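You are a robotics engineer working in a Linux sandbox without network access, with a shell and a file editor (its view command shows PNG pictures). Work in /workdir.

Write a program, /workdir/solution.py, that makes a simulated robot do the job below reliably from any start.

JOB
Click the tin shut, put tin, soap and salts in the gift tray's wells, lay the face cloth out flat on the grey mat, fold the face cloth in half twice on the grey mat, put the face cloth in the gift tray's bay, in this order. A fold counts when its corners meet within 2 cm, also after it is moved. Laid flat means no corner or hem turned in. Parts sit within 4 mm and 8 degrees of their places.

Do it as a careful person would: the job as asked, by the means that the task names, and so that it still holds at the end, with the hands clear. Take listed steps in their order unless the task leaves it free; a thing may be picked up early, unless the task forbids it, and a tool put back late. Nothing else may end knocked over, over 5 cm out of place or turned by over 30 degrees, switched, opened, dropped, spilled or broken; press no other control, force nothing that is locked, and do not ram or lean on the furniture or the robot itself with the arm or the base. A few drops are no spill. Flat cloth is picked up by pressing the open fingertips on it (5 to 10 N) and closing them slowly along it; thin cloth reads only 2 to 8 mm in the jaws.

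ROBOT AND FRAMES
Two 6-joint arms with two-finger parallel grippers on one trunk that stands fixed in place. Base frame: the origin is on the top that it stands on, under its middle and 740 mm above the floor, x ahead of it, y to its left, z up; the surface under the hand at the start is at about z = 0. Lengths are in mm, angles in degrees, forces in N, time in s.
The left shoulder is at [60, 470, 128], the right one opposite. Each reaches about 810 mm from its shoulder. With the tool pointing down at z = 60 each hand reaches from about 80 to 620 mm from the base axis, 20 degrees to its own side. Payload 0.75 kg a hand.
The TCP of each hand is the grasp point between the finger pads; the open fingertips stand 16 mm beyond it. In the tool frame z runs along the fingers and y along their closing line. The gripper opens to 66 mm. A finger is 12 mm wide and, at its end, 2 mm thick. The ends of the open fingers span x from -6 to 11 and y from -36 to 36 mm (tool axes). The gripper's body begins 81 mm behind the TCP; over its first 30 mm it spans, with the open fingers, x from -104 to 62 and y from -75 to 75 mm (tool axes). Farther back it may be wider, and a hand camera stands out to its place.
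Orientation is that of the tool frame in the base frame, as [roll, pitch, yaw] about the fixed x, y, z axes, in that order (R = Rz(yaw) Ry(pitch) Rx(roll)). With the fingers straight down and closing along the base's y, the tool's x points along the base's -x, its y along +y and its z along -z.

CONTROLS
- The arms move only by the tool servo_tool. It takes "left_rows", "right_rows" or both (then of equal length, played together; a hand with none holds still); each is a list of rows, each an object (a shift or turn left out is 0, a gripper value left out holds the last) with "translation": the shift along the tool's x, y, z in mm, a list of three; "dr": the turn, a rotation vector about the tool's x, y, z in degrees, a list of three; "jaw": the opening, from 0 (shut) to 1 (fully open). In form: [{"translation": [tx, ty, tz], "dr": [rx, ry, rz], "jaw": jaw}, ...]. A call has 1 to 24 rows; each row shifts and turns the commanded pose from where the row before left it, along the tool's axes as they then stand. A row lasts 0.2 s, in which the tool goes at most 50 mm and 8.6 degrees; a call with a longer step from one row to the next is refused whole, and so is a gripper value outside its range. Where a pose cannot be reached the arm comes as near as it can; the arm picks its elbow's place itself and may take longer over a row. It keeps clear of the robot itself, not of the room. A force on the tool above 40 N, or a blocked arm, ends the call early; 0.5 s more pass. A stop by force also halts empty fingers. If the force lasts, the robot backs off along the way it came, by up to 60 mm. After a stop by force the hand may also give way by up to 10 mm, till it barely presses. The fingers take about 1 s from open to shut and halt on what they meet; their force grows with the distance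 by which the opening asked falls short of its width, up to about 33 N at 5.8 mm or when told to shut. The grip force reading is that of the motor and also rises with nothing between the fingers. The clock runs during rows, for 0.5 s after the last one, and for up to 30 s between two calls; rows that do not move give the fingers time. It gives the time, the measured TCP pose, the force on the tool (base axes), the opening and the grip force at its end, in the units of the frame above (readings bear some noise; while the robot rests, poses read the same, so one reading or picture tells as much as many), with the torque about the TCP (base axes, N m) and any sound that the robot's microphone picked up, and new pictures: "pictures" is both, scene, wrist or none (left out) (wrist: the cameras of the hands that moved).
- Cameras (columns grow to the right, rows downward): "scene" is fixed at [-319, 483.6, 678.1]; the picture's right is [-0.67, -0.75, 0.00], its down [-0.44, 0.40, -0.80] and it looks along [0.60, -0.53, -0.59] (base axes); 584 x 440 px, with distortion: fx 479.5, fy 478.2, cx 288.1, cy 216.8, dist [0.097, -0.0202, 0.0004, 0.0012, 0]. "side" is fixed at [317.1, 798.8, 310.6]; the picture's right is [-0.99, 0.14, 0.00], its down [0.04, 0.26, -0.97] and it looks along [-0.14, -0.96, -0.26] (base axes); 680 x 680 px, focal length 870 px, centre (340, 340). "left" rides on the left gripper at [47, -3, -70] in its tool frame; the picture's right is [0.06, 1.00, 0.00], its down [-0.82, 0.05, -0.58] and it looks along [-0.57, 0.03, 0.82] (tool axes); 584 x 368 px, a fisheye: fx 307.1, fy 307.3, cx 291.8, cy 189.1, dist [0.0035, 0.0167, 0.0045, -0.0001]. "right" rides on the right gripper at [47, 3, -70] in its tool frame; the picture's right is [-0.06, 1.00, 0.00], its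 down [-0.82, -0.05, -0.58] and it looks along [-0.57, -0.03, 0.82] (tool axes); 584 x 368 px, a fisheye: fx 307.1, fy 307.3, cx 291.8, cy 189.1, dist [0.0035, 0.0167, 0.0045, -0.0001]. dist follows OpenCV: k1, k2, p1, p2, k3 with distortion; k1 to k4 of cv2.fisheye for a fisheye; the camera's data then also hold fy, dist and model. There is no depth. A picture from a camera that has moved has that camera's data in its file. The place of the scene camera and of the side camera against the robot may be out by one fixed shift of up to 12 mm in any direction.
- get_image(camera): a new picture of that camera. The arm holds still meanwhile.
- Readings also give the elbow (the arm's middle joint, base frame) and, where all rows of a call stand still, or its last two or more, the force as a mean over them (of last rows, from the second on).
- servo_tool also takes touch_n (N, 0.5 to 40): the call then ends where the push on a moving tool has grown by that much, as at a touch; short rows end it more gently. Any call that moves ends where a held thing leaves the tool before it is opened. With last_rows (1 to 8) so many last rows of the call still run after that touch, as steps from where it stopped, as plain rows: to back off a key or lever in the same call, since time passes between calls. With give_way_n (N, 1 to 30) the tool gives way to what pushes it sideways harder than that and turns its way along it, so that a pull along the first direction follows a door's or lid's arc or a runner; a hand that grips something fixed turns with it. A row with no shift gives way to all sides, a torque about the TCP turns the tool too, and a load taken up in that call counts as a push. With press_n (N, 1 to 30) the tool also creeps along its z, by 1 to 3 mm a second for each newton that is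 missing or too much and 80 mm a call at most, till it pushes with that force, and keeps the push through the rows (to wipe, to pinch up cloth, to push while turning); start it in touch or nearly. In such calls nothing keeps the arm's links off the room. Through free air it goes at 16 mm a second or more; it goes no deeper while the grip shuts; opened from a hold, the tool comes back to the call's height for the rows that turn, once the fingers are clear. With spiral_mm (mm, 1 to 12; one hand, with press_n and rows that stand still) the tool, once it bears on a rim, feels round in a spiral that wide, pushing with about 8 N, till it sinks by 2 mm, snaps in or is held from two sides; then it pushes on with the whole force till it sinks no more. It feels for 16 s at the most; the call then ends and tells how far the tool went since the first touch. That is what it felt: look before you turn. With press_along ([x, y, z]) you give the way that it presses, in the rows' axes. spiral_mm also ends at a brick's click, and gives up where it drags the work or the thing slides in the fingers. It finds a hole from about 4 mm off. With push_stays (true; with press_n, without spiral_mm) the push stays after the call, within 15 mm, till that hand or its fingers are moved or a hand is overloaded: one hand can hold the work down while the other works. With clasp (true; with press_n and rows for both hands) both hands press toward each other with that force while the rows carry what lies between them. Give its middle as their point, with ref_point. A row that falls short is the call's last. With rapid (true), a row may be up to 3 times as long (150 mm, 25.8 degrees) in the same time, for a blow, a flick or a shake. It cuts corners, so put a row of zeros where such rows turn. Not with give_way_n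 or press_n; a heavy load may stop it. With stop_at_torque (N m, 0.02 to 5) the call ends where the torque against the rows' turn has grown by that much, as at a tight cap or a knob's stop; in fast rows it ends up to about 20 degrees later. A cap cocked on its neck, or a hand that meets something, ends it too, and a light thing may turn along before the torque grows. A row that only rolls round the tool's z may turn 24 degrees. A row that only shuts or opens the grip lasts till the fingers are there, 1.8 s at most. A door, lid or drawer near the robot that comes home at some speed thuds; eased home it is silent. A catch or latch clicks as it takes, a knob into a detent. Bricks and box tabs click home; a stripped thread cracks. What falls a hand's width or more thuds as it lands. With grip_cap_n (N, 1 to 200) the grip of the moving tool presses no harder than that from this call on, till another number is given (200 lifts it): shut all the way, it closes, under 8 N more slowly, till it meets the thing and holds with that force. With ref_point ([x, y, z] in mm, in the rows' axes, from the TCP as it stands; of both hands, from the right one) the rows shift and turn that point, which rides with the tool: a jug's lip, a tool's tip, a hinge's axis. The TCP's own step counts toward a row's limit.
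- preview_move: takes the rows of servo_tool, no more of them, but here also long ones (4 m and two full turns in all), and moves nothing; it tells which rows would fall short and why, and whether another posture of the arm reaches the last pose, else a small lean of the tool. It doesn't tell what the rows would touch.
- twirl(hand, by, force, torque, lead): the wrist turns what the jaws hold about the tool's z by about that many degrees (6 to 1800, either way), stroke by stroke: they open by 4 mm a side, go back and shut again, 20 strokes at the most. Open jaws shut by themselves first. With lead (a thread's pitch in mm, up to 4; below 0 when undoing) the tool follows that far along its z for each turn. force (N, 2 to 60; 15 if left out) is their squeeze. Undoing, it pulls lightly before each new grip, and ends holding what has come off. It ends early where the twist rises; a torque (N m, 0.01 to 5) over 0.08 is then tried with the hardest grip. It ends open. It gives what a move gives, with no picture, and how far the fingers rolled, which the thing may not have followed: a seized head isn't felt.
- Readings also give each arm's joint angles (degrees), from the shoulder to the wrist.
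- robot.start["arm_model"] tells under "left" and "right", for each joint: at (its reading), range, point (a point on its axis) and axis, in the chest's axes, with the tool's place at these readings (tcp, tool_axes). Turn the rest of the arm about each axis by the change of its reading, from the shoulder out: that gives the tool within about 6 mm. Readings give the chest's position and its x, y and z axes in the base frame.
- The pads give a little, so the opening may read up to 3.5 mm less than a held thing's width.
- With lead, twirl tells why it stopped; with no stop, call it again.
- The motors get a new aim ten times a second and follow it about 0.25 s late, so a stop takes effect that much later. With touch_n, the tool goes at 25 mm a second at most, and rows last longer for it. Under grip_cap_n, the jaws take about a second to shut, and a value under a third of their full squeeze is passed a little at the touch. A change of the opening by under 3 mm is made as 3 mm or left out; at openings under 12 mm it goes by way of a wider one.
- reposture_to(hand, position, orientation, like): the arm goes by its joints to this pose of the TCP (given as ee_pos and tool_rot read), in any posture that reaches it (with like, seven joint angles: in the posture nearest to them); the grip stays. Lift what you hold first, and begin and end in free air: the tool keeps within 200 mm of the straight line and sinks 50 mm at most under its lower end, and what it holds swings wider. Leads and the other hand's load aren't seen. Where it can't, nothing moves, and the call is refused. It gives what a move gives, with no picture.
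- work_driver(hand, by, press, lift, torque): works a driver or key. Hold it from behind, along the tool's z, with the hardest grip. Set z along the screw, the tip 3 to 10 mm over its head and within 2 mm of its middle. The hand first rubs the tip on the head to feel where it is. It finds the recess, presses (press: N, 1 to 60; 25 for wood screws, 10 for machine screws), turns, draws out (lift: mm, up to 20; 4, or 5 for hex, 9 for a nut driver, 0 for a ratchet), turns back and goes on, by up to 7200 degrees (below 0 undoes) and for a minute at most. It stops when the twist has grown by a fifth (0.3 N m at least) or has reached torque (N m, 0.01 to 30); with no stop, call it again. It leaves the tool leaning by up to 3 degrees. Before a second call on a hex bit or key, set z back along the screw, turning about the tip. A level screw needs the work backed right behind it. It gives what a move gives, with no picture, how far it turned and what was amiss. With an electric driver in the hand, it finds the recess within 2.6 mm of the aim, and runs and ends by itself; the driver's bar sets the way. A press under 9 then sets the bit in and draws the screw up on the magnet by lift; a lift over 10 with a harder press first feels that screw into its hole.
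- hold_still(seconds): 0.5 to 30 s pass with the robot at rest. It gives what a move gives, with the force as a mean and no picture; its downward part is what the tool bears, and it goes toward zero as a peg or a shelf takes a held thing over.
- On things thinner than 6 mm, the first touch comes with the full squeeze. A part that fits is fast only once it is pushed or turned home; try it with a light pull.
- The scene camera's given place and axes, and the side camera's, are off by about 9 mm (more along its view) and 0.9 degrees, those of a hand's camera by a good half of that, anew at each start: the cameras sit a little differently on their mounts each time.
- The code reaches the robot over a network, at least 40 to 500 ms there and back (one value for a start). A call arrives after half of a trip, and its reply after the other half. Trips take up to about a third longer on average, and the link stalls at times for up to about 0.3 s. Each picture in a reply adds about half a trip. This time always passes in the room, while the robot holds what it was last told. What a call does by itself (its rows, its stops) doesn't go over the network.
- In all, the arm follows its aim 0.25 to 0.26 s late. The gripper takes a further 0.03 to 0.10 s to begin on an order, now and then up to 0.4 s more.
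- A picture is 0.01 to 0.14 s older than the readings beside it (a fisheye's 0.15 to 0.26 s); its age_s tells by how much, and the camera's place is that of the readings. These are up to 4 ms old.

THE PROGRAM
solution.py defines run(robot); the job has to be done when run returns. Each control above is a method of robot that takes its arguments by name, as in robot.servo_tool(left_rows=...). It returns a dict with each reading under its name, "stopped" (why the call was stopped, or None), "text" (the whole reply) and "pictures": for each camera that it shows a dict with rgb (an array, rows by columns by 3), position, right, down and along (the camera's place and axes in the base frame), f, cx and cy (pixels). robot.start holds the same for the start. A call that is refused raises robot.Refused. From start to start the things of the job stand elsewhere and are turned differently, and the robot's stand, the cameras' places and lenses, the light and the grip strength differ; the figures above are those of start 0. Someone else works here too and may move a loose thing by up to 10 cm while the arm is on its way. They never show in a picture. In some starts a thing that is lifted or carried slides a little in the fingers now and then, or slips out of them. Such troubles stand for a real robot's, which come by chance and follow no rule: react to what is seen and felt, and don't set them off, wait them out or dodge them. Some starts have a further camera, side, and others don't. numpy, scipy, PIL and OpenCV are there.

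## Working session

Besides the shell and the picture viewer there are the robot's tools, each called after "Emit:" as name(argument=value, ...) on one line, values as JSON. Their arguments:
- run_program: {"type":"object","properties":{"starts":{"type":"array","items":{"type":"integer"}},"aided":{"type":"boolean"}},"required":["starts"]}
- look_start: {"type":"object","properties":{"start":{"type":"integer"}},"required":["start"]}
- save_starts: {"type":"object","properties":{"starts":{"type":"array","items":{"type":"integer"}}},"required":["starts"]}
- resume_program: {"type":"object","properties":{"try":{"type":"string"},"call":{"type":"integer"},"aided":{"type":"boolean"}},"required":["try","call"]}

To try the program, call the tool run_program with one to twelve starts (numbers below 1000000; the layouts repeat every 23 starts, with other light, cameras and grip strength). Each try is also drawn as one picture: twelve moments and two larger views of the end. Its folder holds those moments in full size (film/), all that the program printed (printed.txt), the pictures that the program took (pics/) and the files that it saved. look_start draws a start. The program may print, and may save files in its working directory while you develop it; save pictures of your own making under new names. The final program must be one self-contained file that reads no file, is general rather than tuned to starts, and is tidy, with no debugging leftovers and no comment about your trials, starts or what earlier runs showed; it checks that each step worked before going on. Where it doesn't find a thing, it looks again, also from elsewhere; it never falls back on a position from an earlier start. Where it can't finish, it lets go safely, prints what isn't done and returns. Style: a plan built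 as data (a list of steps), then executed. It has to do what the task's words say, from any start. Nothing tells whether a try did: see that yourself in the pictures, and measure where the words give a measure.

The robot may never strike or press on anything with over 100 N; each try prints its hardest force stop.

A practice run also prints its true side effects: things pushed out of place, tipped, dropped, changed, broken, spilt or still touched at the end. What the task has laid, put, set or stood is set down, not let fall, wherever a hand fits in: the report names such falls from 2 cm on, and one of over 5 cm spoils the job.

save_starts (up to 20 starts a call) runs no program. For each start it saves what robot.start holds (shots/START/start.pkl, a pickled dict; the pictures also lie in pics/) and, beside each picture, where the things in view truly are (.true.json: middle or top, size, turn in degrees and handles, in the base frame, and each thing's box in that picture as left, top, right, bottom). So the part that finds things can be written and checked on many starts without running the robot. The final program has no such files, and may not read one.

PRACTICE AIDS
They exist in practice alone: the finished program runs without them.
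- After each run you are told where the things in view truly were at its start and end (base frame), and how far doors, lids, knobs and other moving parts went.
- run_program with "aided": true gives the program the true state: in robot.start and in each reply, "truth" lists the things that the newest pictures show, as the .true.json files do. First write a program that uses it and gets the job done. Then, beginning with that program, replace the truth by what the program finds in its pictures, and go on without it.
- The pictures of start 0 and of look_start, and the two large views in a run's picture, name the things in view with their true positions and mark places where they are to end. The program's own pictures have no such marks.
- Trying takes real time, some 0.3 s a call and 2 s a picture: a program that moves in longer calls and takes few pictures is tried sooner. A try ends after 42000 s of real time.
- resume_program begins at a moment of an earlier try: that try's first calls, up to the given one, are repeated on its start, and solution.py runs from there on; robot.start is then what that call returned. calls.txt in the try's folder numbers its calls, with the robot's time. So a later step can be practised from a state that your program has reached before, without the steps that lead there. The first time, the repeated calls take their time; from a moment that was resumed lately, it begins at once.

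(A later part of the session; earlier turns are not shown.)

```bash
cd /workdir && cat src/a_base.py src/b_rig.py
```

```text
"""Pack the gift tray: shut the tin, fill the wells, then lay out, fold and pack the face cloth.

Both arms are first calibrated on the tray and the mat, as their own cameras see them. The left hand
handles the small parts. The cloth is rubbed flat, folded by turning its hems over, and carried by its
four corners.
"""

import copy
import math
from collections import namedtuple
from functools import partial
from itertools import islice, product

import cv2
import numpy as np
from scipy import ndimage
from scipy.optimize import least_squares
from scipy.spatial.transform import Rotation


class Trouble(Exception):
    """A step that could not be done."""


# ---------------------------------------------------------------- geometry

def turn(vector):
    """Rotation matrix of a rotation vector in degrees."""
    return cv2.Rodrigues(np.radians(np.asarray(vector, float)))[0]


def turn_of(matrix):
    return np.degrees(Rotation.from_matrix(matrix).as_rotvec())


def frame(position, rotation=None):
    matrix = np.eye(4)
    matrix[:3, 3] = position
    if rotation is not None:
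        matrix[:3, :3] = rotation
    return matrix


def flat_frame(x, y, yaw, z=0.0):
    return frame([x, y, z], turn([0, 0, yaw]))


def nudge(step):
    """The frame of a shift and a rotation vector, six numbers."""
    return frame(step[:3], turn(step[3:]))


def inverse(matrix):
    return frame(-matrix[:3, :3].T @ matrix[:3, 3], matrix[:3, :3].T)


def carry(matrix, points):
    return np.asarray(points, float) @ matrix[:3, :3].T + matrix[:3, 3]


def raised(points, z):
    points = np.asarray(points, float)[..., :2]
    return np.concatenate([points, np.full(points.shape[:-1] + (1,), float(z))], -1)


def norm(vector):
    return np.linalg.norm(vector, axis=-1)


def unit(vector):
    vector = np.asarray(vector, float)
    return vector / (norm(vector)[..., None] + 1e-12)


def bearing(vector):
    return math.degrees(math.atan2(vector[1], vector[0]))


def heading(angle):
    return np.array([math.cos(math.radians(angle)), math.sin(math.radians(angle))])


def across(vector):
    """The vector turned left by a right angle."""
    vector = np.asarray(vector, float)
    return np.stack([-vector[..., 1], vector[..., 0]], -1)


def wrap(angle, period=360.0):
    return (angle + period / 2) % period - period / 2


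def distance_to_leg(point, start, end):
    way = end - start
    return norm(start + way * np.clip((point - start) @ way / (way @ way + 1e-9), 0, 1) - point)


def outside_box(points, centre, size):
    """How far points lie outside a box; below 0 inside it."""
    return (np.abs(points[..., :2] - np.asarray(centre)) - np.asarray(size) / 2).max(-1)


# ---------------------------------------------------------------- cameras

class Camera:
    """A picture with its lens; `place` takes camera axes to the base frame."""

    def __init__(self, picture):
        axes = np.array([picture["right"], picture["down"], picture["along"]], float).T
        self.rgb = np.asarray(picture["rgb"])
        self.place = frame(picture["position"], Rotation.from_matrix(axes).as_matrix())
        self.focal = np.array([picture["f"], picture.get("fy", picture["f"])], float)
        self.centre = np.array([picture["cx"], picture["cy"]], float)
        self.dist = np.array(picture.get("dist", np.zeros(5)), float)
        self.fisheye = picture.get("model") == "fisheye"

    def _stretch(self, angle):
        k, square = self.dist, angle * angle
        return 1 + square * (k[0] + square * (k[1] + square * (k[2] + square * k[3])))

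    def project(self, local):
        """Pixels of points given in camera axes."""
        if self.fisheye:
            radius = np.hypot(local[..., 0], local[..., 1]) + 1e-9
            angle = np.arctan2(radius, local[..., 2])
            flat = local[..., :2] * (angle * self._stretch(angle) / radius)[..., None]
        else:
            k, depth = self.dist, np.maximum(local[..., 2], 1e-3)
            x, y = local[..., 0] / depth, local[..., 1] / depth
            square = np.minimum(x * x + y * y, 2.0)
            gain = 1 + square * (k[0] + square * (k[1] + square * k[4]))
            flat = np.stack([x * gain + 2 * k[2] * x * y + k[3] * (square + 2 * x * x),
                             y * gain + k[2] * (square + 2 * y * y) + 2 * k[3] * x * y], -1)
        return flat * self.focal + self.centre

    def pixels(self, points):
        return self.project(carry(inverse(self.place), points))

    def rays(self, pixels):
        """Unit rays of pixels, in camera axes."""
        pixels = np.asarray(pixels, float)
        flat = (pixels - self.centre) / self.focal
        if self.fisheye:
            radius = norm(flat) + 1e-9
            angle = radius
            for _ in range(8):
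                angle = radius / self._stretch(angle)
            return np.concatenate([flat * (np.sin(angle) / radius)[..., None], np.cos(angle)[..., None]], -1)
        rays = raised(flat, 1)
        for _ in range(6):
            rays[..., :2] += (pixels - self.project(rays)) / self.focal
        return unit(rays)

    def on_plane(self, pixels, z):
        """Where the pixels' rays meet the level plane at height z."""
        rays = self.rays(pixels) @ self.place[:3, :3].T
        return self.place[:3, 3] + rays * ((z - self.place[2, 3]) / np.minimum(rays[..., 2], -1e-3))[..., None]


# ---------------------------------------------------------------- arms

DOWN = np.diag([-1.0, 1.0, -1.0])
TIP = np.array([3.5, 0.0, 15.5])
FULL_GAP = 66.0
JOINTS = [0, 1, 3, 4, 5, 6]
JOINT_LAG = np.array([0.1, 0.52, 0.35, 0.07, 0.1, 0.06])


def stance(point, z, yaw, lean=(0.0, 0.0)):
    """A hand's pose: the point between the fingertips, the way its camera faces, and
    the level vector (degrees) by which the fingers point away from straight down."""
    return np.array([point[0], point[1], z, yaw, lean[0], lean[1]], float)


def tool_frame(pose):
    rotation = turn([pose[5], -pose[4], 0]) @ turn([0, 0, pose[3]]) @ DOWN
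    return frame(pose[:3] - rotation @ TIP, rotation)


def stance_of(tool, near):
    """The pose of a tool frame, with the equivalent of its yaw that is nearest to `near`."""
    fingers = tool[:3, 2]
    lean = unit(fingers[:2]) * math.degrees(math.atan2(norm(fingers[:2]), -fingers[2]))
    upright = turn([lean[1], -lean[0], 0]).T @ tool[:3, :3]
    tip = carry(tool, TIP)
    return stance(tip, tip[2], near + wrap(bearing(-upright[:, 0]) - near), lean)


def swung(pose, lean):
    """The pose with the fingers swung about their tips by a further lean."""
    rotation = turn([lean[1], -lean[0], 0]) @ tool_frame(pose)[:3, :3]
    return stance_of(frame(pose[:3] - rotation @ TIP, rotation), pose[3])


def shifted(pose, shift=(0.0, 0.0), up=0.0):
    return pose + np.array([shift[0], shift[1], up, 0, 0, 0])


class Arm:
    """One arm's kinematics, its readings and the joint offsets found by calibration."""

    def __init__(self, side, start):
        model = start["arm_model"][side]
        chest = frame(start["chest position"], np.array(start["chest axes"], float).T)
        self.side = side
        self.zero = np.array(model["at"], float)[JOINTS]
        self.limits = np.array(model["range"], float)[JOINTS]
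        self.points = carry(chest, np.array(model["point"])[JOINTS])
        self.axes = unit(np.array(model["axis"], float)[JOINTS]) @ chest[:3, :3].T
        self.home = chest @ frame(model["tcp"], Rotation.from_matrix(np.array(model["tool_axes"]).T).as_matrix())
        self.base = self.points[0, :2]
        self.span = norm(self.points[2] - self.points[1]) + norm(self.points[4] - self.points[2])
        self.hand_length = norm(self.home[:3, 3] - self.points[4])
        self.offsets = np.zeros(6)
        self.update(start)
        self.given_mount = inverse(self.read) @ Camera(start["pictures"][side]).place
        self.mount = self.given_mount
        self.goal = self.pose()
        self.aimed, self.drift = self.joints, np.zeros(6)

    def update(self, reply):
        side = self.side
        rotation = Rotation.from_euler("xyz", reply[side + "_tool_rot"], degrees=True).as_matrix()
        self.read = frame(reply[side + "_ee_pos"], rotation)
        self.joints = np.array(reply[side + "_joint angles"], float)[JOINTS]
        self.force = np.array(reply[side + "_ft_force"], float)
        self.gap = float(reply[side + "_finger_gap"])
        self.grip = float(reply[side + "_grasp_force"])

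    def chain(self, joints):
        """The tool's frame and each joint's axis and point at these joint angles."""
        moved, axes, points = np.eye(4), [], []
        for axis, point, angle in zip(self.axes, self.points, joints - self.zero):
            axes.append(moved[:3, :3] @ axis)
            points.append(carry(moved, point))
            rotation = turn(axis * angle)
            moved = moved @ frame(point - rotation @ point, rotation)
        return moved @ self.home, np.array(axes), np.array(points)

    def tool(self, joints):
        return self.chain(joints)[0]

    def solve(self, target, joints):
        """Joint angles for a tool frame, starting from `joints`, and the miss in mm."""
        for _ in range(40):
            now, axes, points = self.chain(joints)
            miss = np.r_[target[:3, 3] - now[:3, 3], 200 * np.radians(turn_of(target[:3, :3] @ now[:3, :3].T))]
            if norm(miss) < 0.02:
                break
            slope = np.r_[np.cross(axes, now[:3, 3] - points).T, 200 * axes.T]
            step = np.degrees(np.linalg.solve(slope.T @ slope + 25 * np.eye(6), slope.T @ miss))
            joints = np.clip(joints + step * min(1.0, 20 / np.abs(step).max()), *self.limits.T)
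        return joints, norm(miss)

    def correction(self, joints, offsets=None):
        """Takes a frame on the hand from where it is read to where it truly is."""
        offsets = self.offsets if offsets is None else offsets
        return self.tool(joints + offsets) @ inverse(self.tool(joints))

    def true_tool(self):
        return self.correction(self.joints) @ self.read

    def outward(self, point):
        """Bearing of a point from the arm's base."""
        return bearing(np.asarray(point[:2]) - self.base)

    def facing(self, point, yaw, period=360.0):
        """The equivalent of `yaw` that turns the wrist least at that point."""
        ahead = self.outward(point)
        return ahead + wrap(yaw - ahead, period)

    def pose(self):
        tool = self.true_tool()
        return stance_of(tool, self.outward(carry(tool, TIP)))

    def posture(self, pose):
        """Joint angles for a pose, elbow up and wrist unflipped, and the miss in mm."""
        joints = self.zero.copy()
        swing = self.outward(pose) - self.outward(self.home[:3, 3])
        joints[0] += swing * self.axes[0, 2]
        joints[5] += (pose[3] - swing - bearing(-self.home[:3, 0])) * self.axes[5, 2]
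        return self.solve(tool_frame(pose), np.clip(joints, *self.limits.T))

    def reaches(self, pose):
        """Whether the pose is within reach, with room at the joints' ends."""
        wrist = carry(tool_frame(pose), [0, 0, -self.hand_length])
        if norm(wrist - self.points[1]) > self.span - 12 or abs(pose[3] - self.outward(pose)) > 175:
            return False
        joints, miss = self.posture(pose)
        room = np.minimum(joints - self.limits[:, 0], self.limits[:, 1] - joints)
        return bool(miss < 0.5 and room.min() > 6 and joints[4] > 12)


# ---------------------------------------------------------------- motion

class Rig:
    """Both arms, moved along paths of true poses."""

    def __init__(self, robot):
        self.robot = robot
        self.left, self.right = Arm("left", robot.start), Arm("right", robot.start)
        self.reply = robot.start
        self.snaps = 0

    def call(self, name, **arguments):
        self.reply = getattr(self.robot, name)(**arguments)
        for arm in (self.left, self.right):
            arm.update(self.reply)
        self.snaps += any("snap" in line or "click" in line
                          for line in self.reply["text"].splitlines() if line.startswith("heard"))
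        return self.reply

    def move(self, paths, speed=160.0, rest=1, jaw=None, **options):
        """Play `paths` (arm: list of poses, of equal length) together; True if not stopped."""
        tracks = {arm: [] for arm in paths}
        last = {arm: arm.goal for arm in paths}
        for poses in zip(*paths.values()):
            steps = [pose - last[arm] for arm, pose in zip(paths, poses)]
            count = max(1, *(math.ceil(max(norm(step[:3]) / (0.2 * speed), norm(step[3:]) / 7.0) - 1e-6)
                             for step in steps))
            for arm, step in zip(paths, steps):
                tracks[arm] += [last[arm] + step * (k + 1) / count for k in range(count)]
                last[arm] = tracks[arm][-1]
        return self.play({arm: track + track[-1:] * rest for arm, track in tracks.items()}, jaw, **options)

    def go(self, arm, *poses, **options):
        return self.move({arm: poses}, **options)

    def lower(self, arm, pose, heights, **options):
        """Come down on a pose by steps; each step mends what the joints' friction left of the last."""
        return all(self.go(arm, shifted(pose, up=height), speed=60, **options) for height in heights)

    def stay(self, arms, count=1, jaw=None, **options):
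        """Rows that stand still: to work the jaws, to press, or for a picture."""
        return self.play({arm: [None] * count for arm in arms}, jaw, **options)

    def play(self, tracks, jaw=None, pictures=None, **options):
        length = len(next(iter(tracks.values())))
        for first in range(0, length, 24):
            arguments = dict(options)
            if pictures and first + 24 >= length:
                arguments["pictures"] = pictures
            for arm, track in tracks.items():
                gaps = jaw.get(arm) if isinstance(jaw, dict) else jaw
                gaps = list(gaps) if np.ndim(gaps) else [gaps]
                gaps = (gaps + gaps[-1:] * length)[first:first + 24]
                arguments[arm.side + "_rows"] = self.rows(arm, track[first:first + 24], gaps)
            reply = self.call("servo_tool", **arguments)
            stopped = reply["stopped"] or ("out of reach" in reply["text"]
                                           and any(norm((arm.pose() - arm.goal)[:3]) > 15 for arm in tracks))
            if stopped or "press_n" in options:
                for arm in tracks:
                    arm.goal = arm.pose()
            if stopped:
                return False
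        return True

    @staticmethod
    def rows(arm, track, gaps):
        """Rows that take the arm through true poses (None stands still), leading each joint by its lag."""
        joints, _ = arm.solve(arm.read, arm.joints)
        joints = joints - 0.4 * np.clip(joints - arm.aimed, -0.2, 0.2)
        rows, command = [], arm.tool(joints + arm.drift * JOINT_LAG)
        for pose, gap in zip(track, gaps):
            shift = spin = np.zeros(3)
            if pose is not None:
                wanted = arm.solve(tool_frame(pose), joints + arm.offsets)[0] - arm.offsets
                arm.drift = np.clip(arm.drift + (wanted - joints) / 0.12, -1, 1)
                joints, arm.aimed, arm.goal = wanted, wanted, pose
                step = inverse(command) @ arm.tool(joints + arm.drift * JOINT_LAG)
                shift, spin = (part * min(1.0, most / (norm(part) + 1e-9))
                               for part, most in ((step[:3, 3], 49.5), (turn_of(step[:3, :3]), 8.5)))
                command = command @ nudge(np.r_[shift, spin])
            rows.append({"translation": shift.tolist(), "dr": spin.tolist()})
            if gap is not None:
                rows[-1]["jaw"] = float(np.clip(gap / FULL_GAP, 0, 1))
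        return rows
```

```bash
cd /workdir && cat src/c_edges.py src/d_world.py
```

```text
# ---------------------------------------------------------------- known shapes in pictures

def line_edge(start, end, spacing):
    """Points along a line, each with the normal to its right: rows of x, y, nx, ny."""
    start, end = np.asarray(start, float), np.asarray(end, float)
    count = max(2, round(norm(end - start) / spacing))
    points = start + (end - start) * ((np.arange(count) + 0.5) / count)[:, None]
    return np.c_[points, np.tile(-across(unit(end - start)), (count, 1))]


def box_corners(centre, size):
    return np.asarray(centre, float) + np.array([[-1, -1], [1, -1], [1, 1], [-1, 1]]) * np.asarray(size) / 2


def box_edge(centre, size, spacing):
    corners = box_corners(centre, size)
    return np.vstack([line_edge(a, b, spacing)[1:-1] for a, b in zip(corners, np.roll(corners, -1, 0))])


def ring_edge(centre, radius, spacing):
    angles = np.linspace(0, 2 * np.pi, round(2 * np.pi * radius / spacing), endpoint=False)
    normals = np.c_[np.cos(angles), np.sin(angles)]
    return np.c_[np.asarray(centre) + radius * normals, normals]


def brightness(rgb):
    return 100 * np.log(rgb[..., :2].astype(np.float32).mean(2) + 15)


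def warmth(rgb):
    rgb = rgb.astype(np.float32)
    return 300 * (rgb[..., 0] - rgb[..., 2]) / (rgb.sum(2) + 20)


def clear_mask(rgb, margin=4, surely=False):
    """Where a picture shows the scene, clear of the picture's border and of the robot's dark parts."""
    smooth = cv2.GaussianBlur(rgb, (0, 0), 1.2).astype(np.float32)
    top = smooth.max(2)
    dark = (top < 0.4 * np.percentile(top, 90)) & (smooth[..., 0] - smooth[..., 2] < 6 + 0.22 * top)
    robot = cv2.morphologyEx((dark > surely).astype(np.uint8), cv2.MORPH_OPEN, np.ones((7, 7), np.uint8))
    return ndimage.binary_erosion(np.pad(robot == 0, 1), np.ones((3, 3)), margin)[1:-1, 1:-1]


def pinkness(rgb):
    """About 0.4 on the face cloth, 0 on grey and below 0 on wood; made up for where red is overexposed."""
    red, green, blue = np.moveaxis(np.log(cv2.GaussianBlur(rgb.astype(np.float32), (0, 0), 0.8) + 8), -1, 0)
    overexposed = np.clip((np.exp(red) - 246) / 12, 0, 1)
    return np.minimum(red - 2 * green + blue, 1.5 * (red - blue)) * (1 + 2 * overexposed)


def cloth_mask(rgb):
    """The face cloth's pixels."""
    pink = (pinkness(rgb) > 0.18) & (rgb[..., 0] > 0.3 * np.percentile(rgb[..., 0], 90))
    return ndimage.binary_opening(pink, np.ones((2, 2)))


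def cover(camera, points):
    """The pixels that the convex solid of these points covers."""
    hull = cv2.convexHull(np.round(8 * camera.pixels(points)).astype(np.int32))
    return cv2.fillConvexPoly(np.zeros(camera.rgb.shape[:2], np.uint8), hull, 1, shift=3) > 0


def box_mask(camera, place, size, height, margin):
    """The pixels that a box standing at `place` covers."""
    corners = box_corners((0, 0), np.asarray(size) + 2 * margin)
    rim = np.vstack([line_edge(a, b, 10) for a, b in zip(corners, np.roll(corners, -1, 0))])
    mask = np.zeros(camera.rgb.shape[:2], np.uint8)
    for z in (0, height):
        cv2.fillPoly(mask, [np.round(camera.pixels(carry(place, raised(rim, z)))).astype(np.int32)], 1)
    return mask > 0


def sample(image, pixels, order=1):
    return ndimage.map_coordinates(image, [pixels[..., 1], pixels[..., 0]], order=order)


def feel_edges(signal, clear, pixels, normals, reach):
    """For each pixel the steepest rise of the signal along its normal: the place and a weight."""
    steps = np.arange(-reach - 1, reach + 1.01, 0.5)
    line = pixels[:, None] + steps[None, :, None] * normals[:, None]
    values = np.mean([sample(signal, line + side * across(normals)[:, None]) for side in (-1.5, 0, 1.5)], 0)
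    rise = (values[:, 2:] - values[:, :-2]) * sample(clear.astype(np.uint8), line, 0)[:, 1:-1]
    best, index = rise[:, 1:-1].argmax(1) + 1, np.arange(len(pixels))
    before, peak, after = (rise[index, best + k] for k in (-1, 0, 1))
    good = (peak >= np.maximum(before, after)) & (peak > 1.2) & (before * after > 0)
    offset = steps[best + 1] + 0.25 * np.clip((before - after) / (before - 2 * peak + after - 1e-9), -1, 1)
    return pixels + offset[:, None] * normals, good * np.clip(peak / 6, 0, 1)


def picture_normals(project, points, normals, tangents):
    """Pixels of edge points and the edges' normals in the picture."""
    pixels = project(points)
    sideways = across(unit(project(points + 0.3 * tangents) - pixels))
    return pixels, sideways * np.sign(((project(points + 0.3 * normals) - pixels) * sideways).sum(1))[:, None]


class Fit:
    """A shape's frame in camera axes, with how sure it is and how much of the shape agreed."""

    def __init__(self, local, information, agreed, share):
        self.local, self.information, self.agreed, self.share = local, information, agreed, share


class Edges:
    """Points on a thing's edges in its own frame; a picture's signal rises along their normals."""

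    def __init__(self, points, normals, tangents, signal):
        self.points, self.normals, self.tangents, self.signal = points, normals, tangents, signal

    def fit(self, camera, place, reach=12, clear=None, flat=False):
        """Refine the thing's frame `place` against the picture: freely, or `flat` along the table."""
        signal = cv2.GaussianBlur(self.signal(camera.rgb), (0, 0), 0.7)
        clear = clear_mask(camera.rgb) if clear is None else clear
        first, step = inverse(camera.place) @ place, np.zeros(6)
        slack = np.array([15, 15, 15, 3, 3, 3]) * reach / 12

        def local(step):
            return first @ flat_frame(step[0], step[1], step[5]) if flat else nudge(step) @ first

        def project(points, step):
            return camera.project(carry(local(step), points))

        for span in [span for span in (24, 12, 12, 8, 5, 3, 2, 2) if span <= reach]:
            pixels, normals = picture_normals(lambda p: project(p, step), self.points, self.normals, self.tangents)
            found, weights = feel_edges(signal, clear, pixels, normals, span)
            solved = least_squares(
                lambda s: np.r_[weights * ((project(self.points, s) - found) * normals).sum(1), s / slack],
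                step, loss="cauchy", f_scale=span / 5, max_nfev=15)
            step = solved.x
        misses = np.abs(((project(self.points, step) - found) * normals).sum(1))
        agreed = int(((weights > 0.25) & (misses < 0.7)).sum())
        in_view = sample(clear.astype(np.uint8), pixels, 0).sum()
        return Fit(local(step), solved.jac[:-6].T @ solved.jac[:-6], agreed, agreed / max(in_view, 1))


def finger_edges(gap):
    """The outlines of both fingers' ends, in the tool frame."""
    points, normals, tangents = [], [], []
    for side in (-1, 1):
        for start, end, normal, shares in (
                ((-1.75, 0, 15.2), (-8.6, 0, -25), (-1, 0, 0), np.linspace(0.12, 1, 12)),
                ((-1.75, 0, 15.2), (8.6, 0, 15.2), (0, 0, 1), np.linspace(0.2, 0.8, 7)),
                ((8.8, -0.5, 15.2), (18.9, 10.4, -25), (1, 0, 0), np.linspace(0.12, 1, 12))):
            start, end = ((np.array(point) + [0, gap / 2, 0]) * [1, side, 1] for point in (start, end))
            points += list(start + (end - start) * shares[:, None])
            normals += [normal] * len(shares)
            tangents += [unit(end - start)] * len(shares)
    return Edges(np.array(points), np.array(normals, float), np.array(tangents),
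                 lambda rgb: rgb.max(2).astype(np.float32))


class Outline(Edges):
    """The edges of a flat thing that lies on the table, at height z."""

    def __init__(self, edges, z, signal, period):
        super().__init__(raised(edges, z), raised(edges[:, 2:], 0), raised(across(edges[:, 2:]), 0), signal)
        self.edges, self.z, self.period = edges, z, period

    def search(self, camera, clear, count=3):
        """The likeliest frames of the thing on the table, from a plan view of the picture."""
        plan = PlanView((250, 0), (900, 1200), 3.0)
        clear = plan.draw(camera, clear.astype(np.float32), self.z) > 0.99
        signal = plan.draw(camera, cv2.GaussianBlur(self.signal(camera.rgb), (0, 0), 0.9), self.z)
        slope = np.stack([cv2.Sobel(signal, cv2.CV_32F, *order) / 8 for order in ((1, 0), (0, 1))], -1)
        slope *= (ndimage.binary_erosion(clear) / np.maximum(norm(slope), 8))[..., None]
        rises = [cv2.GaussianBlur(cv2.dilate(np.maximum(slope @ heading(30 * k).astype(np.float32), 0) ** 3,
                                             np.ones((3, 3))), (0, 0), 1.0) for k in range(12)]
        rises = np.pad([rise - cv2.GaussianBlur(rise, (0, 0), 8) for rise in rises], ((0, 0), (90, 90), (90, 90)))
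        rows, columns = clear.shape
        found = []
        for yaw in np.arange(0, self.period, 3.0):
            spin = turn([0, 0, yaw])[:2, :2]
            cells = np.round(self.edges[::2, :2] @ spin.T / plan.cell).astype(int) + 90
            normals = self.edges[::2, 2:] @ spin.T
            bins = np.round(np.degrees(np.arctan2(normals[:, 1], normals[:, 0])) / 30).astype(int) % 12
            score = sum(rises[k, y:y + rows:2, x:x + columns:2] for k, (x, y) in zip(bins, cells))
            row, column = np.unravel_index(score.argmax(), score.shape)
            found.append((score.max(), *plan.point((2 * column, 2 * row)), yaw))
        chosen = []
        for _, x, y, yaw in sorted(found, reverse=True):
            if all(abs(wrap(yaw - other[2], self.period)) > 12 for other in chosen):
                chosen.append((x, y, yaw))
        return [flat_frame(*best) for best in chosen[:count]]

    def find(self, camera, clear):
        """The best fit anywhere in the picture."""
        return max((self.fit(camera, place, 12, clear) for place in self.search(camera, clear)),
                   key=lambda fit: fit.agreed)

    def trusts(self, fit, part=0.3):
        """Whether the edges in view agree, and are at least that part of the whole outline."""
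        return fit.share > 0.62 and fit.agreed > part * len(self.edges)


class PlanView:
    """A grid on the table: columns run along the base's x, rows along its y."""

    def __init__(self, centre, size, cell):
        self.cell = cell
        self.corner = np.asarray(centre[:2], float) - np.asarray(size) / 2
        columns, rows = (np.arange(round(length / cell)) for length in size)
        self.grid = self.point(np.stack(np.meshgrid(columns, rows), -1))

    def point(self, cells):
        return self.corner + np.asarray(cells, float) * self.cell

    def cells(self, points):
        return (np.asarray(points, float)[..., :2] - self.corner) / self.cell

    def draw(self, camera, image, z):
        pixels = camera.pixels(raised(self.grid, z)).astype(np.float32)
        return cv2.remap(image, pixels[..., 0], pixels[..., 1], cv2.INTER_LINEAR)


TRAY_SIZE, TRAY_TOP, BAY_FLOOR = (220, 300), 24.0, 6.0
BAY_CENTRE, BAY_SIZE = (0, -41), (208, 206)
TIN_WELL, SOAP_WELL, SALTS_WELL = (-67, 106), (7, 106), (76, 106)
MAT_SIZE = (380, 360)

TRAY = Outline(np.vstack([box_edge(BAY_CENTRE, BAY_SIZE, 5), box_edge((0, 0), TRAY_SIZE, 8) * [1, 1, -1, -1],
                          ring_edge(TIN_WELL, 26, 4), box_edge(SOAP_WELL, (43, 63), 4),
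                          ring_edge(SALTS_WELL, 13.2, 4)]), TRAY_TOP, brightness, 360)
MAT = Outline(box_edge((0, 0), MAT_SIZE, 6), 0.0, warmth, 180)


# ---------------------------------------------------------------- looking and calibrating

HAND_POINTS = np.array([[x, y, z] for x, y, z in (
    (3, -36, 12), (3, 36, 12), (3, -50, -45), (3, 50, -45), (25, -75, -85), (25, 75, -85), (-25, -75, -85),
    (-25, 75, -85), (62, 0, -85), (-104, -25, -95), (-104, 25, -95), (-104, 0, -140), (0, 0, -140), (0, 0, -200))])


def room_for_hand(pose, bases):
    """How far a hand at this pose stays from the mast and the arms' bases."""
    points = carry(tool_frame(pose), HAND_POINTS)
    mast = norm(points[:, :2] + np.outer(np.maximum(points[:, 2] - 80, 0), [0.3, 0]))
    room = (mast - np.interp(points[:, 2], [60, 75, 95, 110], [50, 35, 35, 24])).min()
    for base in bases:
        room = min(room, (norm(points[:, :2] - base) - np.where(points[:, 2] < 25, 112, 78)).min())
    return room


def room_between(first, second):
    """How far two hands at these poses stay from each other."""
    way = unit(first[:2] - second[:2])
    near, far = (carry(tool_frame(pose), HAND_POINTS)[:, :2] @ way for pose in (second, first))
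    return far.min() - near.max()


class Sighting:
    """A shape seen by a hand's camera, with the arm's readings at that moment."""

    def __init__(self, arm, thing, fit, play):
        self.arm, self.thing, self.local = arm, thing, fit.local
        self.joints, self.read = arm.joints, arm.read
        spread = 0.36 * np.linalg.inv(fit.information + np.diag([1e-3] * 3 + [1e-2] * 3))
        spread += np.diag(np.repeat(play, 3) ** 2)
        self.whiten = np.linalg.cholesky(np.linalg.inv(spread)).T


class World:
    """Where tray and mat are, and the arms' calibration against them."""

    def __init__(self, rig):
        self.rig = rig
        self.arms = (rig.left, rig.right)
        self.places = {}
        self.sightings = []

    @property
    def tray(self):
        return self.places[TRAY]

    @property
    def mat(self):
        return self.places[MAT]

    def can_stand(self, arm, pose, room=15):
        return room_for_hand(pose, [other.base for other in self.arms]) > room and arm.reaches(pose)

    def headroom(self, pose):
        """How far the hand's body stays above the tray and the filled wells."""
        points = carry(inverse(self.tray) @ tool_frame(pose), HAND_POINTS[2:])
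        tops = np.where(outside_box(points, (0, 0), TRAY_SIZE) < 12, TRAY_TOP, 0.0)
        tops[outside_box(points, (0, TIN_WELL[1]), (186, 60)) < 18] = 68
        return (points[:, 2] - tops).min()

    def rest_pose(self, arm):
        """Out of the other arm's way, high over the table."""
        point = arm.base + [210, -0.1 * arm.base[1]]
        return stance(point, 220, arm.outward(point))

    def park(self, arm, **options):
        rest = self.rest_pose(arm)
        if norm(arm.goal[:3] - rest[:3]) > 5 and not self.travel(arm, rest, **options):
            free = stance(arm.goal[:2] + [60, 0], arm.goal[2] + 80, arm.goal[3])
            if not (self.rig.go(arm, free, speed=80) and self.travel(arm, rest, **options)):
                raise Trouble("the " + arm.side + " arm is held up")

    def within_reach(self, arm, pose):
        """The pose, drawn at its height toward the arm's rest as far as it must be."""
        way = (self.rest_pose(arm) - pose) * [1, 1, 0, 1, 1, 1]
        return next((pose + way * share for share in np.arange(0, 1, 0.04) if arm.reaches(pose + way * share)), pose)

    def travel(self, arm, pose, height=110, speed=220, **options):
        """Go to a pose by way of a safe height."""
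        path = []
        if norm(pose[:2] - arm.goal[:2]) > 30:
            first, last = (shifted(end, up=max(height - end[2], 0)) for end in (arm.goal, pose))
            count = math.ceil(max(norm((last - first)[:3]) / 88, norm((last - first)[3:]) / 21))
            shares = np.linspace(0, 1, count + 1)[int(arm.goal[2] >= height):count + int(pose[2] < height)]
            path = [self.within_reach(arm, first + (last - first) * share) for share in shares]
        return self.rig.go(arm, *path, pose, speed=speed, **options)

    def vantage(self, arm, target, distance, twist, tilt, aim):
        """A pose near the wished one whose camera sees `target` at the angle `aim` from the fingers' line."""
        wishes = sorted(((abs(more) / 30 + abs(lean) / 8 + (1 - near) * 14, more, lean, near)
                         for more in range(-150, 151, 30) for lean in (-16, -8, 0, 8, 16, 32, 48)
                         for near in (1.0, 0.9, 0.8)))
        for _, more, lean, near in wishes:
            yaw = arm.outward(target) + twist + more
            pose = stance((0, 0), 0, yaw, heading(yaw) * (tilt + lean))
            tool = tool_frame(pose)
            sight = tool[:3, :3] @ turn([0, -aim, 0])[:, 2]
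            pose[:3] += raised(target, 0) - sight * distance * near - carry(tool, arm.mount[:3, 3])
            if pose[2] > 100 and abs(tilt + lean) < 40 and self.can_stand(arm, pose, 40):
                return pose
        return None

    def camera(self, arm):
        """The arm's newest picture, placed by the calibration."""
        if arm.side not in self.rig.reply["pictures"]:
            self.rig.stay([arm], 2, pictures="wrist")
        camera = Camera(self.rig.reply["pictures"][arm.side])
        camera.place = arm.true_tool() @ arm.mount
        return camera

    def look(self, arm, target, distance, twist, tilt, aim=30):
        """A picture of the target by that arm's camera, or None if it cannot get there."""
        pose = self.vantage(arm, target, distance, twist, tilt, aim)
        if pose is None:
            return None
        other = self.arms[arm is self.arms[0]]
        if norm(other.goal[:2] - pose[:2]) < 330:
            self.park(other)
        self.travel(arm, pose, rest=2, jaw=FULL_GAP, pictures="wrist")
        return self.camera(arm)

    def clear_for(self, thing, camera):
        """The pixels in which nothing known hides the thing's edges."""
        clear = clear_mask(camera.rgb) & ~ndimage.binary_dilation(cloth_mask(camera.rgb), iterations=4)
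        if thing is MAT and TRAY in self.places:
            clear &= ~box_mask(camera, self.tray, TRAY_SIZE, TRAY_TOP, 15)
        return clear

    def level(self, place):
        return flat_frame(place[0, 3], place[1, 3], bearing(place[:, 0]))

    def discover(self, arm, thing, spots, part):
        """Search the table for a thing, from one spot after another."""
        for spot, twist in spots:
            for _ in range(2):
                camera = self.look(arm, spot, 430, twist, -28)
                if camera is None:
                    break
                fit = thing.find(camera, self.clear_for(thing, camera))
                if thing.trusts(fit, part):
                    self.places[thing] = self.level(camera.place @ fit.local)
                    self.note(arm, thing, fit)
                    return True
                if not thing.trusts(fit, 0.2):
                    break
                spot = (camera.place @ fit.local)[:2, 3]
        return False

    def note(self, arm, thing, fit):
        self.sightings.append(Sighting(arm, thing, fit, (0.1, 0.05) if thing is None else (0.7, 0.15)))
        self.adjust()

    def sight(self, arm, thing, camera):
        """Add the picture's view of a thing that is already known to the calibration."""
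        clear = self.clear_for(thing, camera)
        fit = max((thing.fit(camera, self.places[thing], reach, clear) for reach in (8, 24)),
                  key=lambda fit: fit.agreed)
        if thing.trusts(fit, 0.25) and norm((camera.place @ fit.local - self.places[thing])[:3, 3]) < 45:
            self.note(arm, thing, fit)
            return True
        return False

    def follow_tray(self, camera, hidden=False, search=False):
        """Update the tray's place from a picture; False if the picture does not bear it out."""
        clear = clear_mask(camera.rgb) & ~ndimage.binary_dilation(cloth_mask(camera.rgb) | hidden, iterations=4)
        fits = [TRAY.fit(camera, self.tray, reach, clear, True) for reach in (8, 24)]
        if search and max(fit.share for fit in fits) < 0.5:
            fits += [TRAY.fit(camera, place, 12, clear, True) for place in TRAY.search(camera, clear)]
        for fit in sorted(fits, key=lambda fit: -fit.agreed * fit.share):
            place = self.level(camera.place @ fit.local)
            share, agreed = (0.3, 25) if norm((place - self.tray)[:2, 3]) < 8 else (0.5, 70)
            print("   tray", fit.agreed, "%.2f" % fit.share, (inverse(self.tray) @ place)[:2, 3])  # DEBUG
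            if fit.share > share and fit.agreed > agreed:
                self.places[TRAY] = place
                return True
        return False

    def sight_fingers(self, arm, camera):
        """Tie the camera to the fingertips that it sees."""
        fit = finger_edges(arm.gap).fit(camera, camera.place @ inverse(arm.mount), 8, np.ones(camera.rgb.shape[:2]))
        if fit.share > 0.8:
            self.note(arm, None, fit)

    def adjust(self):
        """Fit joint offsets, camera mounts and the things' places to all sightings."""
        things = list(self.places)
        priors = np.tile([1.0, 0.7, 0.7, 2.5, 2.5, 2.5, 5, 5, 5, 0.5, 0.5, 0.5], 2)

        def unpack(values):
            arms = {arm: (part[:6], arm.given_mount @ nudge(part[6:]))
                    for arm, part in zip(self.arms, values[:24].reshape(2, 12))}
            places = {thing: self.places[thing] @ flat_frame(*part)
                      for thing, part in zip(things, values[24:].reshape(-1, 3))}
            return arms, places

        def misses(values):
            arms, places = unpack(values)
            rows = [values[:24] / priors]
            for seen in self.sightings:
                offsets, mount = arms[seen.arm]
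                expected = inverse(mount)
                if seen.thing is not None:
                    expected = expected @ inverse(seen.arm.correction(seen.joints, offsets) @ seen.read)
                    expected = expected @ places[seen.thing]
                miss = expected @ inverse(seen.local)
                rows.append(seen.whiten @ np.r_[miss[:3, 3], turn_of(miss[:3, :3])])
            return np.concatenate(rows)

        mounts = [inverse(arm.given_mount) @ arm.mount for arm in self.arms]
        values = [np.r_[arm.offsets, mount[:3, 3], turn_of(mount[:3, :3])] for arm, mount in zip(self.arms, mounts)]
        solved = least_squares(misses, np.concatenate(values + [np.zeros(3 * len(things))]),
                               loss="soft_l1", f_scale=2.0, max_nfev=12, ftol=1e-3)
        arms, self.places = unpack(solved.x)
        for arm, (offsets, mount) in arms.items():
            before = arm.pose()
            arm.offsets, arm.mount = offsets, mount
            arm.goal = arm.goal + arm.pose() - before
        print("   adjust", len(self.sightings), "chi %.2f" % np.abs(solved.fun).mean(), np.abs(solved.fun).max().round(1), solved.x[:24], self.tray[:2, 3])  # DEBUG

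    def survey(self):
        """Find tray and mat, and calibrate each arm on several views of them."""
        left, right = self.arms
        self.rig.move({arm: [self.rest_pose(arm)] for arm in self.arms}, speed=220, jaw=FULL_GAP)
        if not self.discover(left, TRAY, [((260, 170), 90), ((260, 20), 150), ((200, 280), -150), ((400, 170), 150),
                                          ((150, 120), 150)], 0.45):
            raise Trouble("the gift tray was not found")
        for distance, twist, tilt in ((350, 150, -25), (260, 60, -5), (240, -30, 0), (330, -130, -15)):
            camera = self.look(left, self.tray[:2, 3], distance, twist, tilt)
            if camera is not None and self.sight(left, TRAY, camera) and tilt >= -5:
                camera.place = left.true_tool() @ left.mount
                self.sight_fingers(left, camera)
        if not self.discover(right, MAT, [((190, -170), -150), ((190, -170), 150), ((300, -250), -150),
                                          ((250, -50), -150), ((250, -350), 150)], 0.5):
            raise Trouble("the grey mat was not found")
        between = (self.tray[:2, 3] + self.mat[:2, 3]) / 2
        for arm, target, distance, twist, tilt in (
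                (right, self.mat[:2, 3], 370, -60, -20), (right, between, 350, 0, 10),
                (right, self.mat[:2, 3], 400, 60, -20), (right, self.mat[:2, 3], 310, 150, -5),
                (left, between, 380, -150, -35), (left, self.mat[:2, 3], 370, 0, 12)):
            camera = self.look(arm, target, distance, twist, tilt)
            for thing in (MAT, TRAY) if camera is not None else ():
                self.sight(arm, thing, camera)
                camera.place = arm.true_tool() @ arm.mount
            if camera is not None and arm is right and tilt >= -5:
                self.sight_fingers(arm, camera)
```

```bash
cd /workdir && cat src/e_cloth_view.py src/f_parts_view.py
```

```text
# ---------------------------------------------------------------- the cloth in pictures

CLOTH_SIDE, CLOTH_HEIGHT, LAYER = 280.0, 3.0, 6.0


def fit_line(points):
    """A point on the best line, its direction (first point to last) and the points' scatter."""
    middle = points.mean(0)
    _, spread, axes = np.linalg.svd(points - middle, full_matrices=False)
    return middle, axes[0] * np.sign(axes[0] @ (points[-1] - points[0])), spread[1] / math.sqrt(len(points))


def meeting(point_a, way_a, point_b, way_b):
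    return point_a + way_a * ((point_b - point_a) @ across(way_b)) / (way_a @ across(way_b) + 1e-9)


class Corner:
    """A corner of the cloth's outline; `flaw` is small for a true corner that lies flat."""

    def __init__(self, point, inward, angle, flaw):
        self.point, self.inward, self.angle, self.flaw = point, inward, angle, flaw

    def inside(self, depth):
        return self.point + depth * heading(self.inward)


def outside_polygon(points, polygon):
    """How far each point lies outside a polygon; below 0 inside it."""
    polygon = np.asarray(polygon, np.float32)
    return np.array([-cv2.pointPolygonTest(polygon, (float(x), float(y)), True) for x, y in points])


class Sheet:
    """The four-sided figure that fits an outline. Its corners: far right, far left, near left, near right."""

    def __init__(self, outline):
        corners = cv2.boxPoints(cv2.minAreaRect(outline.astype(np.float32))).astype(float)
        corners = np.array(sorted(corners, key=lambda corner: (bearing(corner - corners.mean(0)) + 90) % 360))
        for reach in (16, 6, 4):
            lines = [self.edge(outline, a, b, reach) for a, b in zip(corners, np.roll(corners, -1, 0))]
            corners = np.array([meeting(*lines[k - 1], *lines[k]) for k in range(4)])
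        self.corners, self.middle = corners, corners.mean(0)
        self.sides = norm(np.roll(corners, -1, 0) - corners)
        self.ahead = unit(corners[0] + corners[1] - corners[2] - corners[3])
        self.size = np.array([self.sides[1::2].mean(), self.sides[::2].mean()])
        self.misfit = max(np.abs(outside_polygon(outline, corners)).max(), outside_polygon(corners, outline).max() - 2)

    @staticmethod
    def edge(outline, start, end, reach):
        way = unit(end - start)
        share = (outline - start) @ way / norm(end - start)
        near = (np.abs((outline - start) @ across(way)) < reach) & (np.abs(share - 0.5) < 0.44)
        return fit_line(outline[near][np.argsort(share[near])])[:2] if near.sum() > 12 else (start, way)

    def corner(self, index):
        return Corner(self.corners[index], bearing(self.middle - self.corners[index]), 90.0, 0.0)


class ClothView:
    """The cloth's outline on the table, anticlockwise in steps of 2 mm, from one picture."""

    STEP = 2.0

    def __init__(self, camera, z=CLOTH_HEIGHT, surely=False):
        self.camera, self.clear = camera, clear_mask(camera.rgb, 3, surely)
        self.outline, self.open = np.zeros((0, 2)), np.zeros(0, bool)
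        labels, count = ndimage.label(cloth_mask(camera.rgb))
        patches = []
        for label in np.flatnonzero(np.bincount(labels.ravel())[1:] > 300) + 1:
            middle = camera.on_plane(np.argwhere(labels == label).mean(0)[::-1], z)
            if -120 < middle[0] < 620 and abs(middle[1]) < 750:
                patches.append(labels == label)
        self.mask = ndimage.binary_fill_holes(max(patches, key=np.sum)) if patches else None
        if patches:
            self.trace(z)

    def trace(self, z):
        fine = cv2.resize(cv2.GaussianBlur(self.mask.astype(np.float32), (0, 0), 0.6), None, fx=3, fy=3)
        contours, _ = cv2.findContours((fine > 0.5).astype(np.uint8), cv2.RETR_EXTERNAL, cv2.CHAIN_APPROX_NONE)
        pixels = ndimage.gaussian_filter1d((max(contours, key=len)[:, 0] - 1) / 3, 2, axis=0, mode="wrap")
        points = self.camera.on_plane(pixels, z)[:, :2]
        free = sample(self.clear.astype(np.uint8), pixels, 0) > 0
        if cv2.contourArea(points.astype(np.float32), True) < 0:
            points, free = points[::-1], free[::-1]
        along = np.r_[0, np.cumsum(np.minimum(norm(np.diff(points, axis=0)), 10))]
        marks = np.arange(0, along[-1], self.STEP)
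        self.outline = np.stack([np.interp(marks, along, values) for values in points.T], -1)
        self.open = np.interp(marks, along, free) > 0.99

    @property
    def whole(self):
        return len(self.open) > 0 and self.open.mean() > 0.99

    @property
    def area(self):
        return cv2.contourArea(self.outline.astype(np.float32)) if len(self.outline) else 0.0

    @property
    def middle(self):
        moments = cv2.moments(self.outline.astype(np.float32))
        return np.array([moments["m10"], moments["m01"]]) / moments["m00"]

    def front(self, way, depth):
        """The point `depth` inside the outline, straight that way from its middle."""
        ray = self.middle + np.outer(np.arange(0, 260, 2.0), way)
        return ray[max(np.flatnonzero(outside_polygon(ray, self.outline) < -depth), default=0)]

    def corner_near(self, corner, legs, reach=45.0):
        """The corner expected near that point, whose two edges run about along `legs`; None if it does not show."""
        if not len(self.outline):
            return None
        normals = across(unit(np.roll(self.outline, -2, 0) - np.roll(self.outline, 2, 0)))
        ways = unit(legs)
        edges = [self.outline[self.open & (normals @ other > 0.85)] for other in ways[::-1]]
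        shifts = np.arange(-reach, reach + 1, 3.0)
        best = (0.0, None)
        for angle in range(-16, 17, 2):
            axes = ways @ turn([0, 0, angle])[:2, :2].T
            votes = []
            for edge, order, length in zip(edges, (1, -1), norm(legs)):
                along, off = ((edge - corner) @ np.linalg.inv(axes[::order])).T
                within = np.abs(along - shifts[:, None] - length / 2) < length / 2
                votes.append(within @ np.exp(-((off[:, None] - shifts) / 3) ** 2))
            score = votes[0] * votes[1].T
            if score.max() > best[0]:
                best = (score.max(), corner + shifts[list(np.unravel_index(score.argmax(), score.shape))] @ axes, axes)
        if best[0] < 40:
            return None
        _, corner, axes = best
        lines = []
        for edge, way, length in zip(edges, axes, norm(legs)):
            along = (edge - corner) @ way
            near = (np.abs((edge - corner) @ across(way)) < 4) & (along > 0) & (along < length)
            points = edge[near][np.argsort(along[near])]
            lines.append(fit_line(points)[:2] if np.ptp(along[near]) > 35 else (points.mean(0), way))
        return meeting(*lines[0], *lines[1])

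    def full_square(self):
        """The corners of the square that the cloth would cover if it lay open."""
        best = (-1.0, None)
        for angle in range(90):
            axes = np.array([heading(angle), heading(angle + 90)])
            local = self.outline @ axes.T
            ends = np.array([np.percentile(local, 2, 0) + CLOTH_SIDE / 2, np.percentile(local, 98, 0) - CLOTH_SIDE / 2])
            for x, y in np.ndindex(2, 2):
                centre = np.array([ends[x, 0], ends[y, 1]])
                score = np.exp(-(outside_box(local, centre, (CLOTH_SIDE, CLOTH_SIDE)) / 4) ** 2).sum()
                if score > best[0]:
                    best = (score, box_corners(centre, (CLOTH_SIDE, CLOTH_SIDE)) @ axes)
        return best[1]

    def corners(self, leg=34):
        """The outline's sharp corners, the best first."""
        count, far, near = len(self.outline), round(leg / self.STEP), 3
        if count < 4 * far:
            return []
        before, after = (unit(np.roll(self.outline, shift, 0) - self.outline) for shift in (7, -7))
        bend = np.where((across(after) * before).sum(1) > 0, (before * after).sum(1), -1)
        found = []
        for index in np.flatnonzero((bend > -0.62) & (bend == ndimage.maximum_filter1d(bend, 13, mode="wrap"))):
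            legs = [(index + way * np.arange(near, far + 1)) % count for way in (-1, 1)]
            if not self.open[(index + np.arange(-10, 11)) % count].all():
                continue
            legs = [leg[np.logical_and.accumulate(self.open[leg])] for leg in legs]
            (point_a, way_a, scatter_a), (point_b, way_b, scatter_b) = (fit_line(self.outline[leg]) for leg in legs)
            point = meeting(point_a, way_a, point_b, way_b)
            angle = math.degrees(math.acos(np.clip(way_a @ way_b, -1, 1)))
            flaw = abs(angle - 90) / 10 + scatter_a + scatter_b + norm(self.outline - point).min() / 2
            found.append(Corner(point, bearing(way_a + way_b), angle, flaw))
        return sorted(found, key=lambda corner: corner.flaw)


# ---------------------------------------------------------------- tin, lid, soap and salts in pictures

def tints(rgb, blur=0.9):
    """Redness, blueness and brightness (logarithmic) against the wood in the picture."""
    red, green, blue = np.moveaxis(np.log(cv2.GaussianBlur(rgb.astype(np.float32), (0, 0), blur) + 8), -1, 0)
    channels = np.array([red - green, blue - green, green])
    wood = (channels[1] < -0.17) & (channels[0] > 0.05) & (green > 4.2)
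    return channels - (np.median(channels[:, wood], 1) if wood.sum() > 500 else np.array([0.18, -0.35, 5.2]))[:, None, None]


def ramp(values, low, high):
    return np.clip((values - low) / (high - low), 0, 1)


def is_teal(rgb):
    red, _, _ = tints(rgb)
    return ramp(-red, 0.1, 0.8)


def is_yellow(rgb):
    """In glare, yellow and wood look nearly alike; there the brighter passes for yellow, with less weight."""
    red, blue, light = tints(rgb)
    yellow = ramp(-red - 0.25 * blue - 0.7 * np.maximum(blue, 0), 0.02, 0.14)
    yellow *= ramp(red, -0.45, -0.3) * ramp(light, -0.9, -0.6)
    red, green, blue = np.moveaxis(cv2.GaussianBlur(rgb.astype(np.float32), (0, 0), 0.9) + 1, -1, 0)
    glare = ramp(green / red, 0.95, 0.975) * ramp(green, 225, 235) * ramp(-blue / green, -0.97, -0.93)
    return np.maximum(yellow * (1 - 0.35 * glare), 0.65 * glare)


def is_scrub(rgb):
    red, blue, _ = tints(rgb)
    light = cv2.medianBlur(tints(rgb)[2].astype(np.float32), 5)
    return ramp(blue, 0.02, 0.26) * ramp(light, -0.15, 0.02) * ramp(-red, -0.15, -0.05) * ramp(red, -0.45, -0.3)


def is_lilac(rgb):
    red, blue, light = tints(rgb)
    return ramp(blue, 0.04, 0.38) * ramp(red, -0.19, -0.13) * ramp(-red, -0.2, -0.1) * ramp(light, -1.2, -0.9)


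def cylinder(radius, bottom, top, taper=0.0):
    return np.vstack([raised(ring_edge((0, 0), r, r / 8), z) for r, z in ((radius - taper, bottom), (radius, top))])


def rounded_box(size, radius):
    ways = unit(np.array([way for way in np.ndindex(5, 5, 5) if max(way) == 4 or min(way) == 0]) - 2.0)
    inner = np.asarray(size) / 2 - radius
    corners = np.vstack([ways[(ways * signs >= 0).all(1)] * radius + inner * signs
                         for signs in 2 * np.array(list(np.ndindex(2, 2, 2))) - 1])
    return corners + [0, 0, size[2] / 2]


class Part:
    """A small thing of one colour. Its frame stands on the middle of its foot; the jaws take it across x."""

    def __init__(self, name, size, grip_height, solid, colour, cap=None):
        self.name, self.grip_height, self.solid, self.colour, self.cap = name, grip_height, solid, colour, cap
        self.width, self.length, self.height = size
        self.round = self.width == self.length
        self.radius = self.width / 2 if self.round else math.hypot(self.width, self.length) / 2
        self.bulk = cylinder(self.radius, 0, self.height) if self.round else solid

    def sunk(self, depth):
        """What shows of the part when it stands in a well."""
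        part = copy.copy(self)
        part.solid = np.maximum(self.solid, [-np.inf, -np.inf, depth])
        return part


class PartView:
    """One part's colour in one picture. Fits come with a score from 0 to 1."""

    def __init__(self, part, camera):
        self.part, self.camera = part, camera
        signal = part.colour(camera.rgb).astype(np.float32)
        self.mask = signal > 0.5
        self.falling = cv2.GaussianBlur(-60 * signal, (0, 0), 0.8)
        self.clear = clear_mask(camera.rgb, 2, self.mask)

    def uncapped(self, place):
        return self.clear if self.part.cap is None else self.clear & ~cover(self.camera, carry(place, self.part.cap))

    def rim(self, place):
        """Points of the solid on its outline in the picture, with the outward normals there."""
        pixels = self.camera.pixels(carry(place, self.part.solid))
        order = cv2.convexHull(pixels.astype(np.float32), returnPoints=False)[:, 0]
        order = np.r_[order, order[0]]
        sides = np.diff(pixels[order], axis=0)
        along = np.r_[0, np.cumsum(norm(sides))]
        marks = (np.arange(90) + 0.5) * along[-1] / 90
        points = np.stack([np.interp(marks, along, values) for values in self.part.solid[order].T], -1)
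        return points, -across(unit(sides))[np.searchsorted(along, marks) - 1]

    def score(self, place):
        inside, clear = cover(self.camera, carry(place, self.part.solid)), self.uncapped(place)
        around = ndimage.binary_dilation(inside, iterations=max(3, round(0.12 * math.sqrt(inside.sum())))) & ~inside
        if (inside & clear).sum() < 0.2 * max(inside.sum(), 300) or not (around & clear).any():
            return 0.0
        return float(self.mask[inside & clear].mean() - self.mask[around & clear].mean())

    def refine(self, place, rises=False, reach=24):
        """Slide and turn the part on its foot, and raise it if allowed, till its outline fits."""
        slack = np.array([30, 30, 0.01 if self.part.round else 30, 30 if rises else 0.01])
        values = np.zeros(4)

        def pixels(points, values):
            return self.camera.pixels(carry(place @ flat_frame(*values), points))

        for span in [span for span in (24, 12, 8, 5, 3, 2) if span <= reach]:
            points, normals = self.rim(place @ flat_frame(*values))
            found, weights = feel_edges(self.falling, self.uncapped(place @ flat_frame(*values)),
                                        pixels(points, values), normals, span)
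            values = least_squares(lambda v: np.r_[weights * ((pixels(points, v) - found) * normals).sum(1), v / slack],
                                   values, loss="cauchy", f_scale=span / 4, max_nfev=12).x
        place = place @ flat_frame(*values)
        return place, self.score(place)

    def near(self, place, rises=False):
        return max((self.refine(place, rises, reach) for reach in (8, 24)), key=lambda fit: fit[1])

    def search(self, ground):
        """The best fit anywhere; `ground` gives the height to stand on at a point, or None."""
        labels, _ = ndimage.label(ndimage.binary_opening(self.mask & self.clear, np.ones((3, 3))))
        fits = [(None, 0.0)]
        for label in np.argsort(-np.bincount(labels.ravel())[1:])[:10]:
            pixels, z = np.argwhere(labels == label + 1)[:, ::-1], BAY_FLOOR
            for _ in range(2):
                if z is not None:
                    points = self.camera.on_plane(pixels, z + self.part.solid[:, 2].mean())[:, :2]
                    z = ground(points.mean(0))
            if z is None:
                continue
            _, (first, second), angle = cv2.minAreaRect(points.astype(np.float32))
            place = flat_frame(*points.mean(0), angle + 90 * (first > second), z)
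            if 0.2 < len(pixels) / max(cover(self.camera, carry(place, self.part.solid)).sum(), 100) < 1.8:
                fits.append(self.near(place))
        return max(fits, key=lambda fit: fit[1])


LID = Part("the lid", (52, 52, 12.5), 1.8, cylinder(25.3, 0, 12.3, 0.8), is_teal)
TIN = Part("the open tin", (50, 50, 34), 16, cylinder(23.5, 33, 33.1), is_scrub)
SHUT_TIN = Part("the tin", (52, 52, 38.5), 17, cylinder(25.3, 26.2, 38.5, 0.8), is_teal)
SOAP = Part("the soap", (40, 60, 28), 14, rounded_box((40, 60, 28), 4), is_yellow)
SALTS = Part("the salts", (25, 25, 62), 25, cylinder(12.5, 0, 52), is_lilac, cylinder(12.5, 51, 63))
WELLS = {SHUT_TIN: (TIN_WELL, 12.0), SOAP: (SOAP_WELL, 10.0), SALTS: (SALTS_WELL, 18.0)}
```

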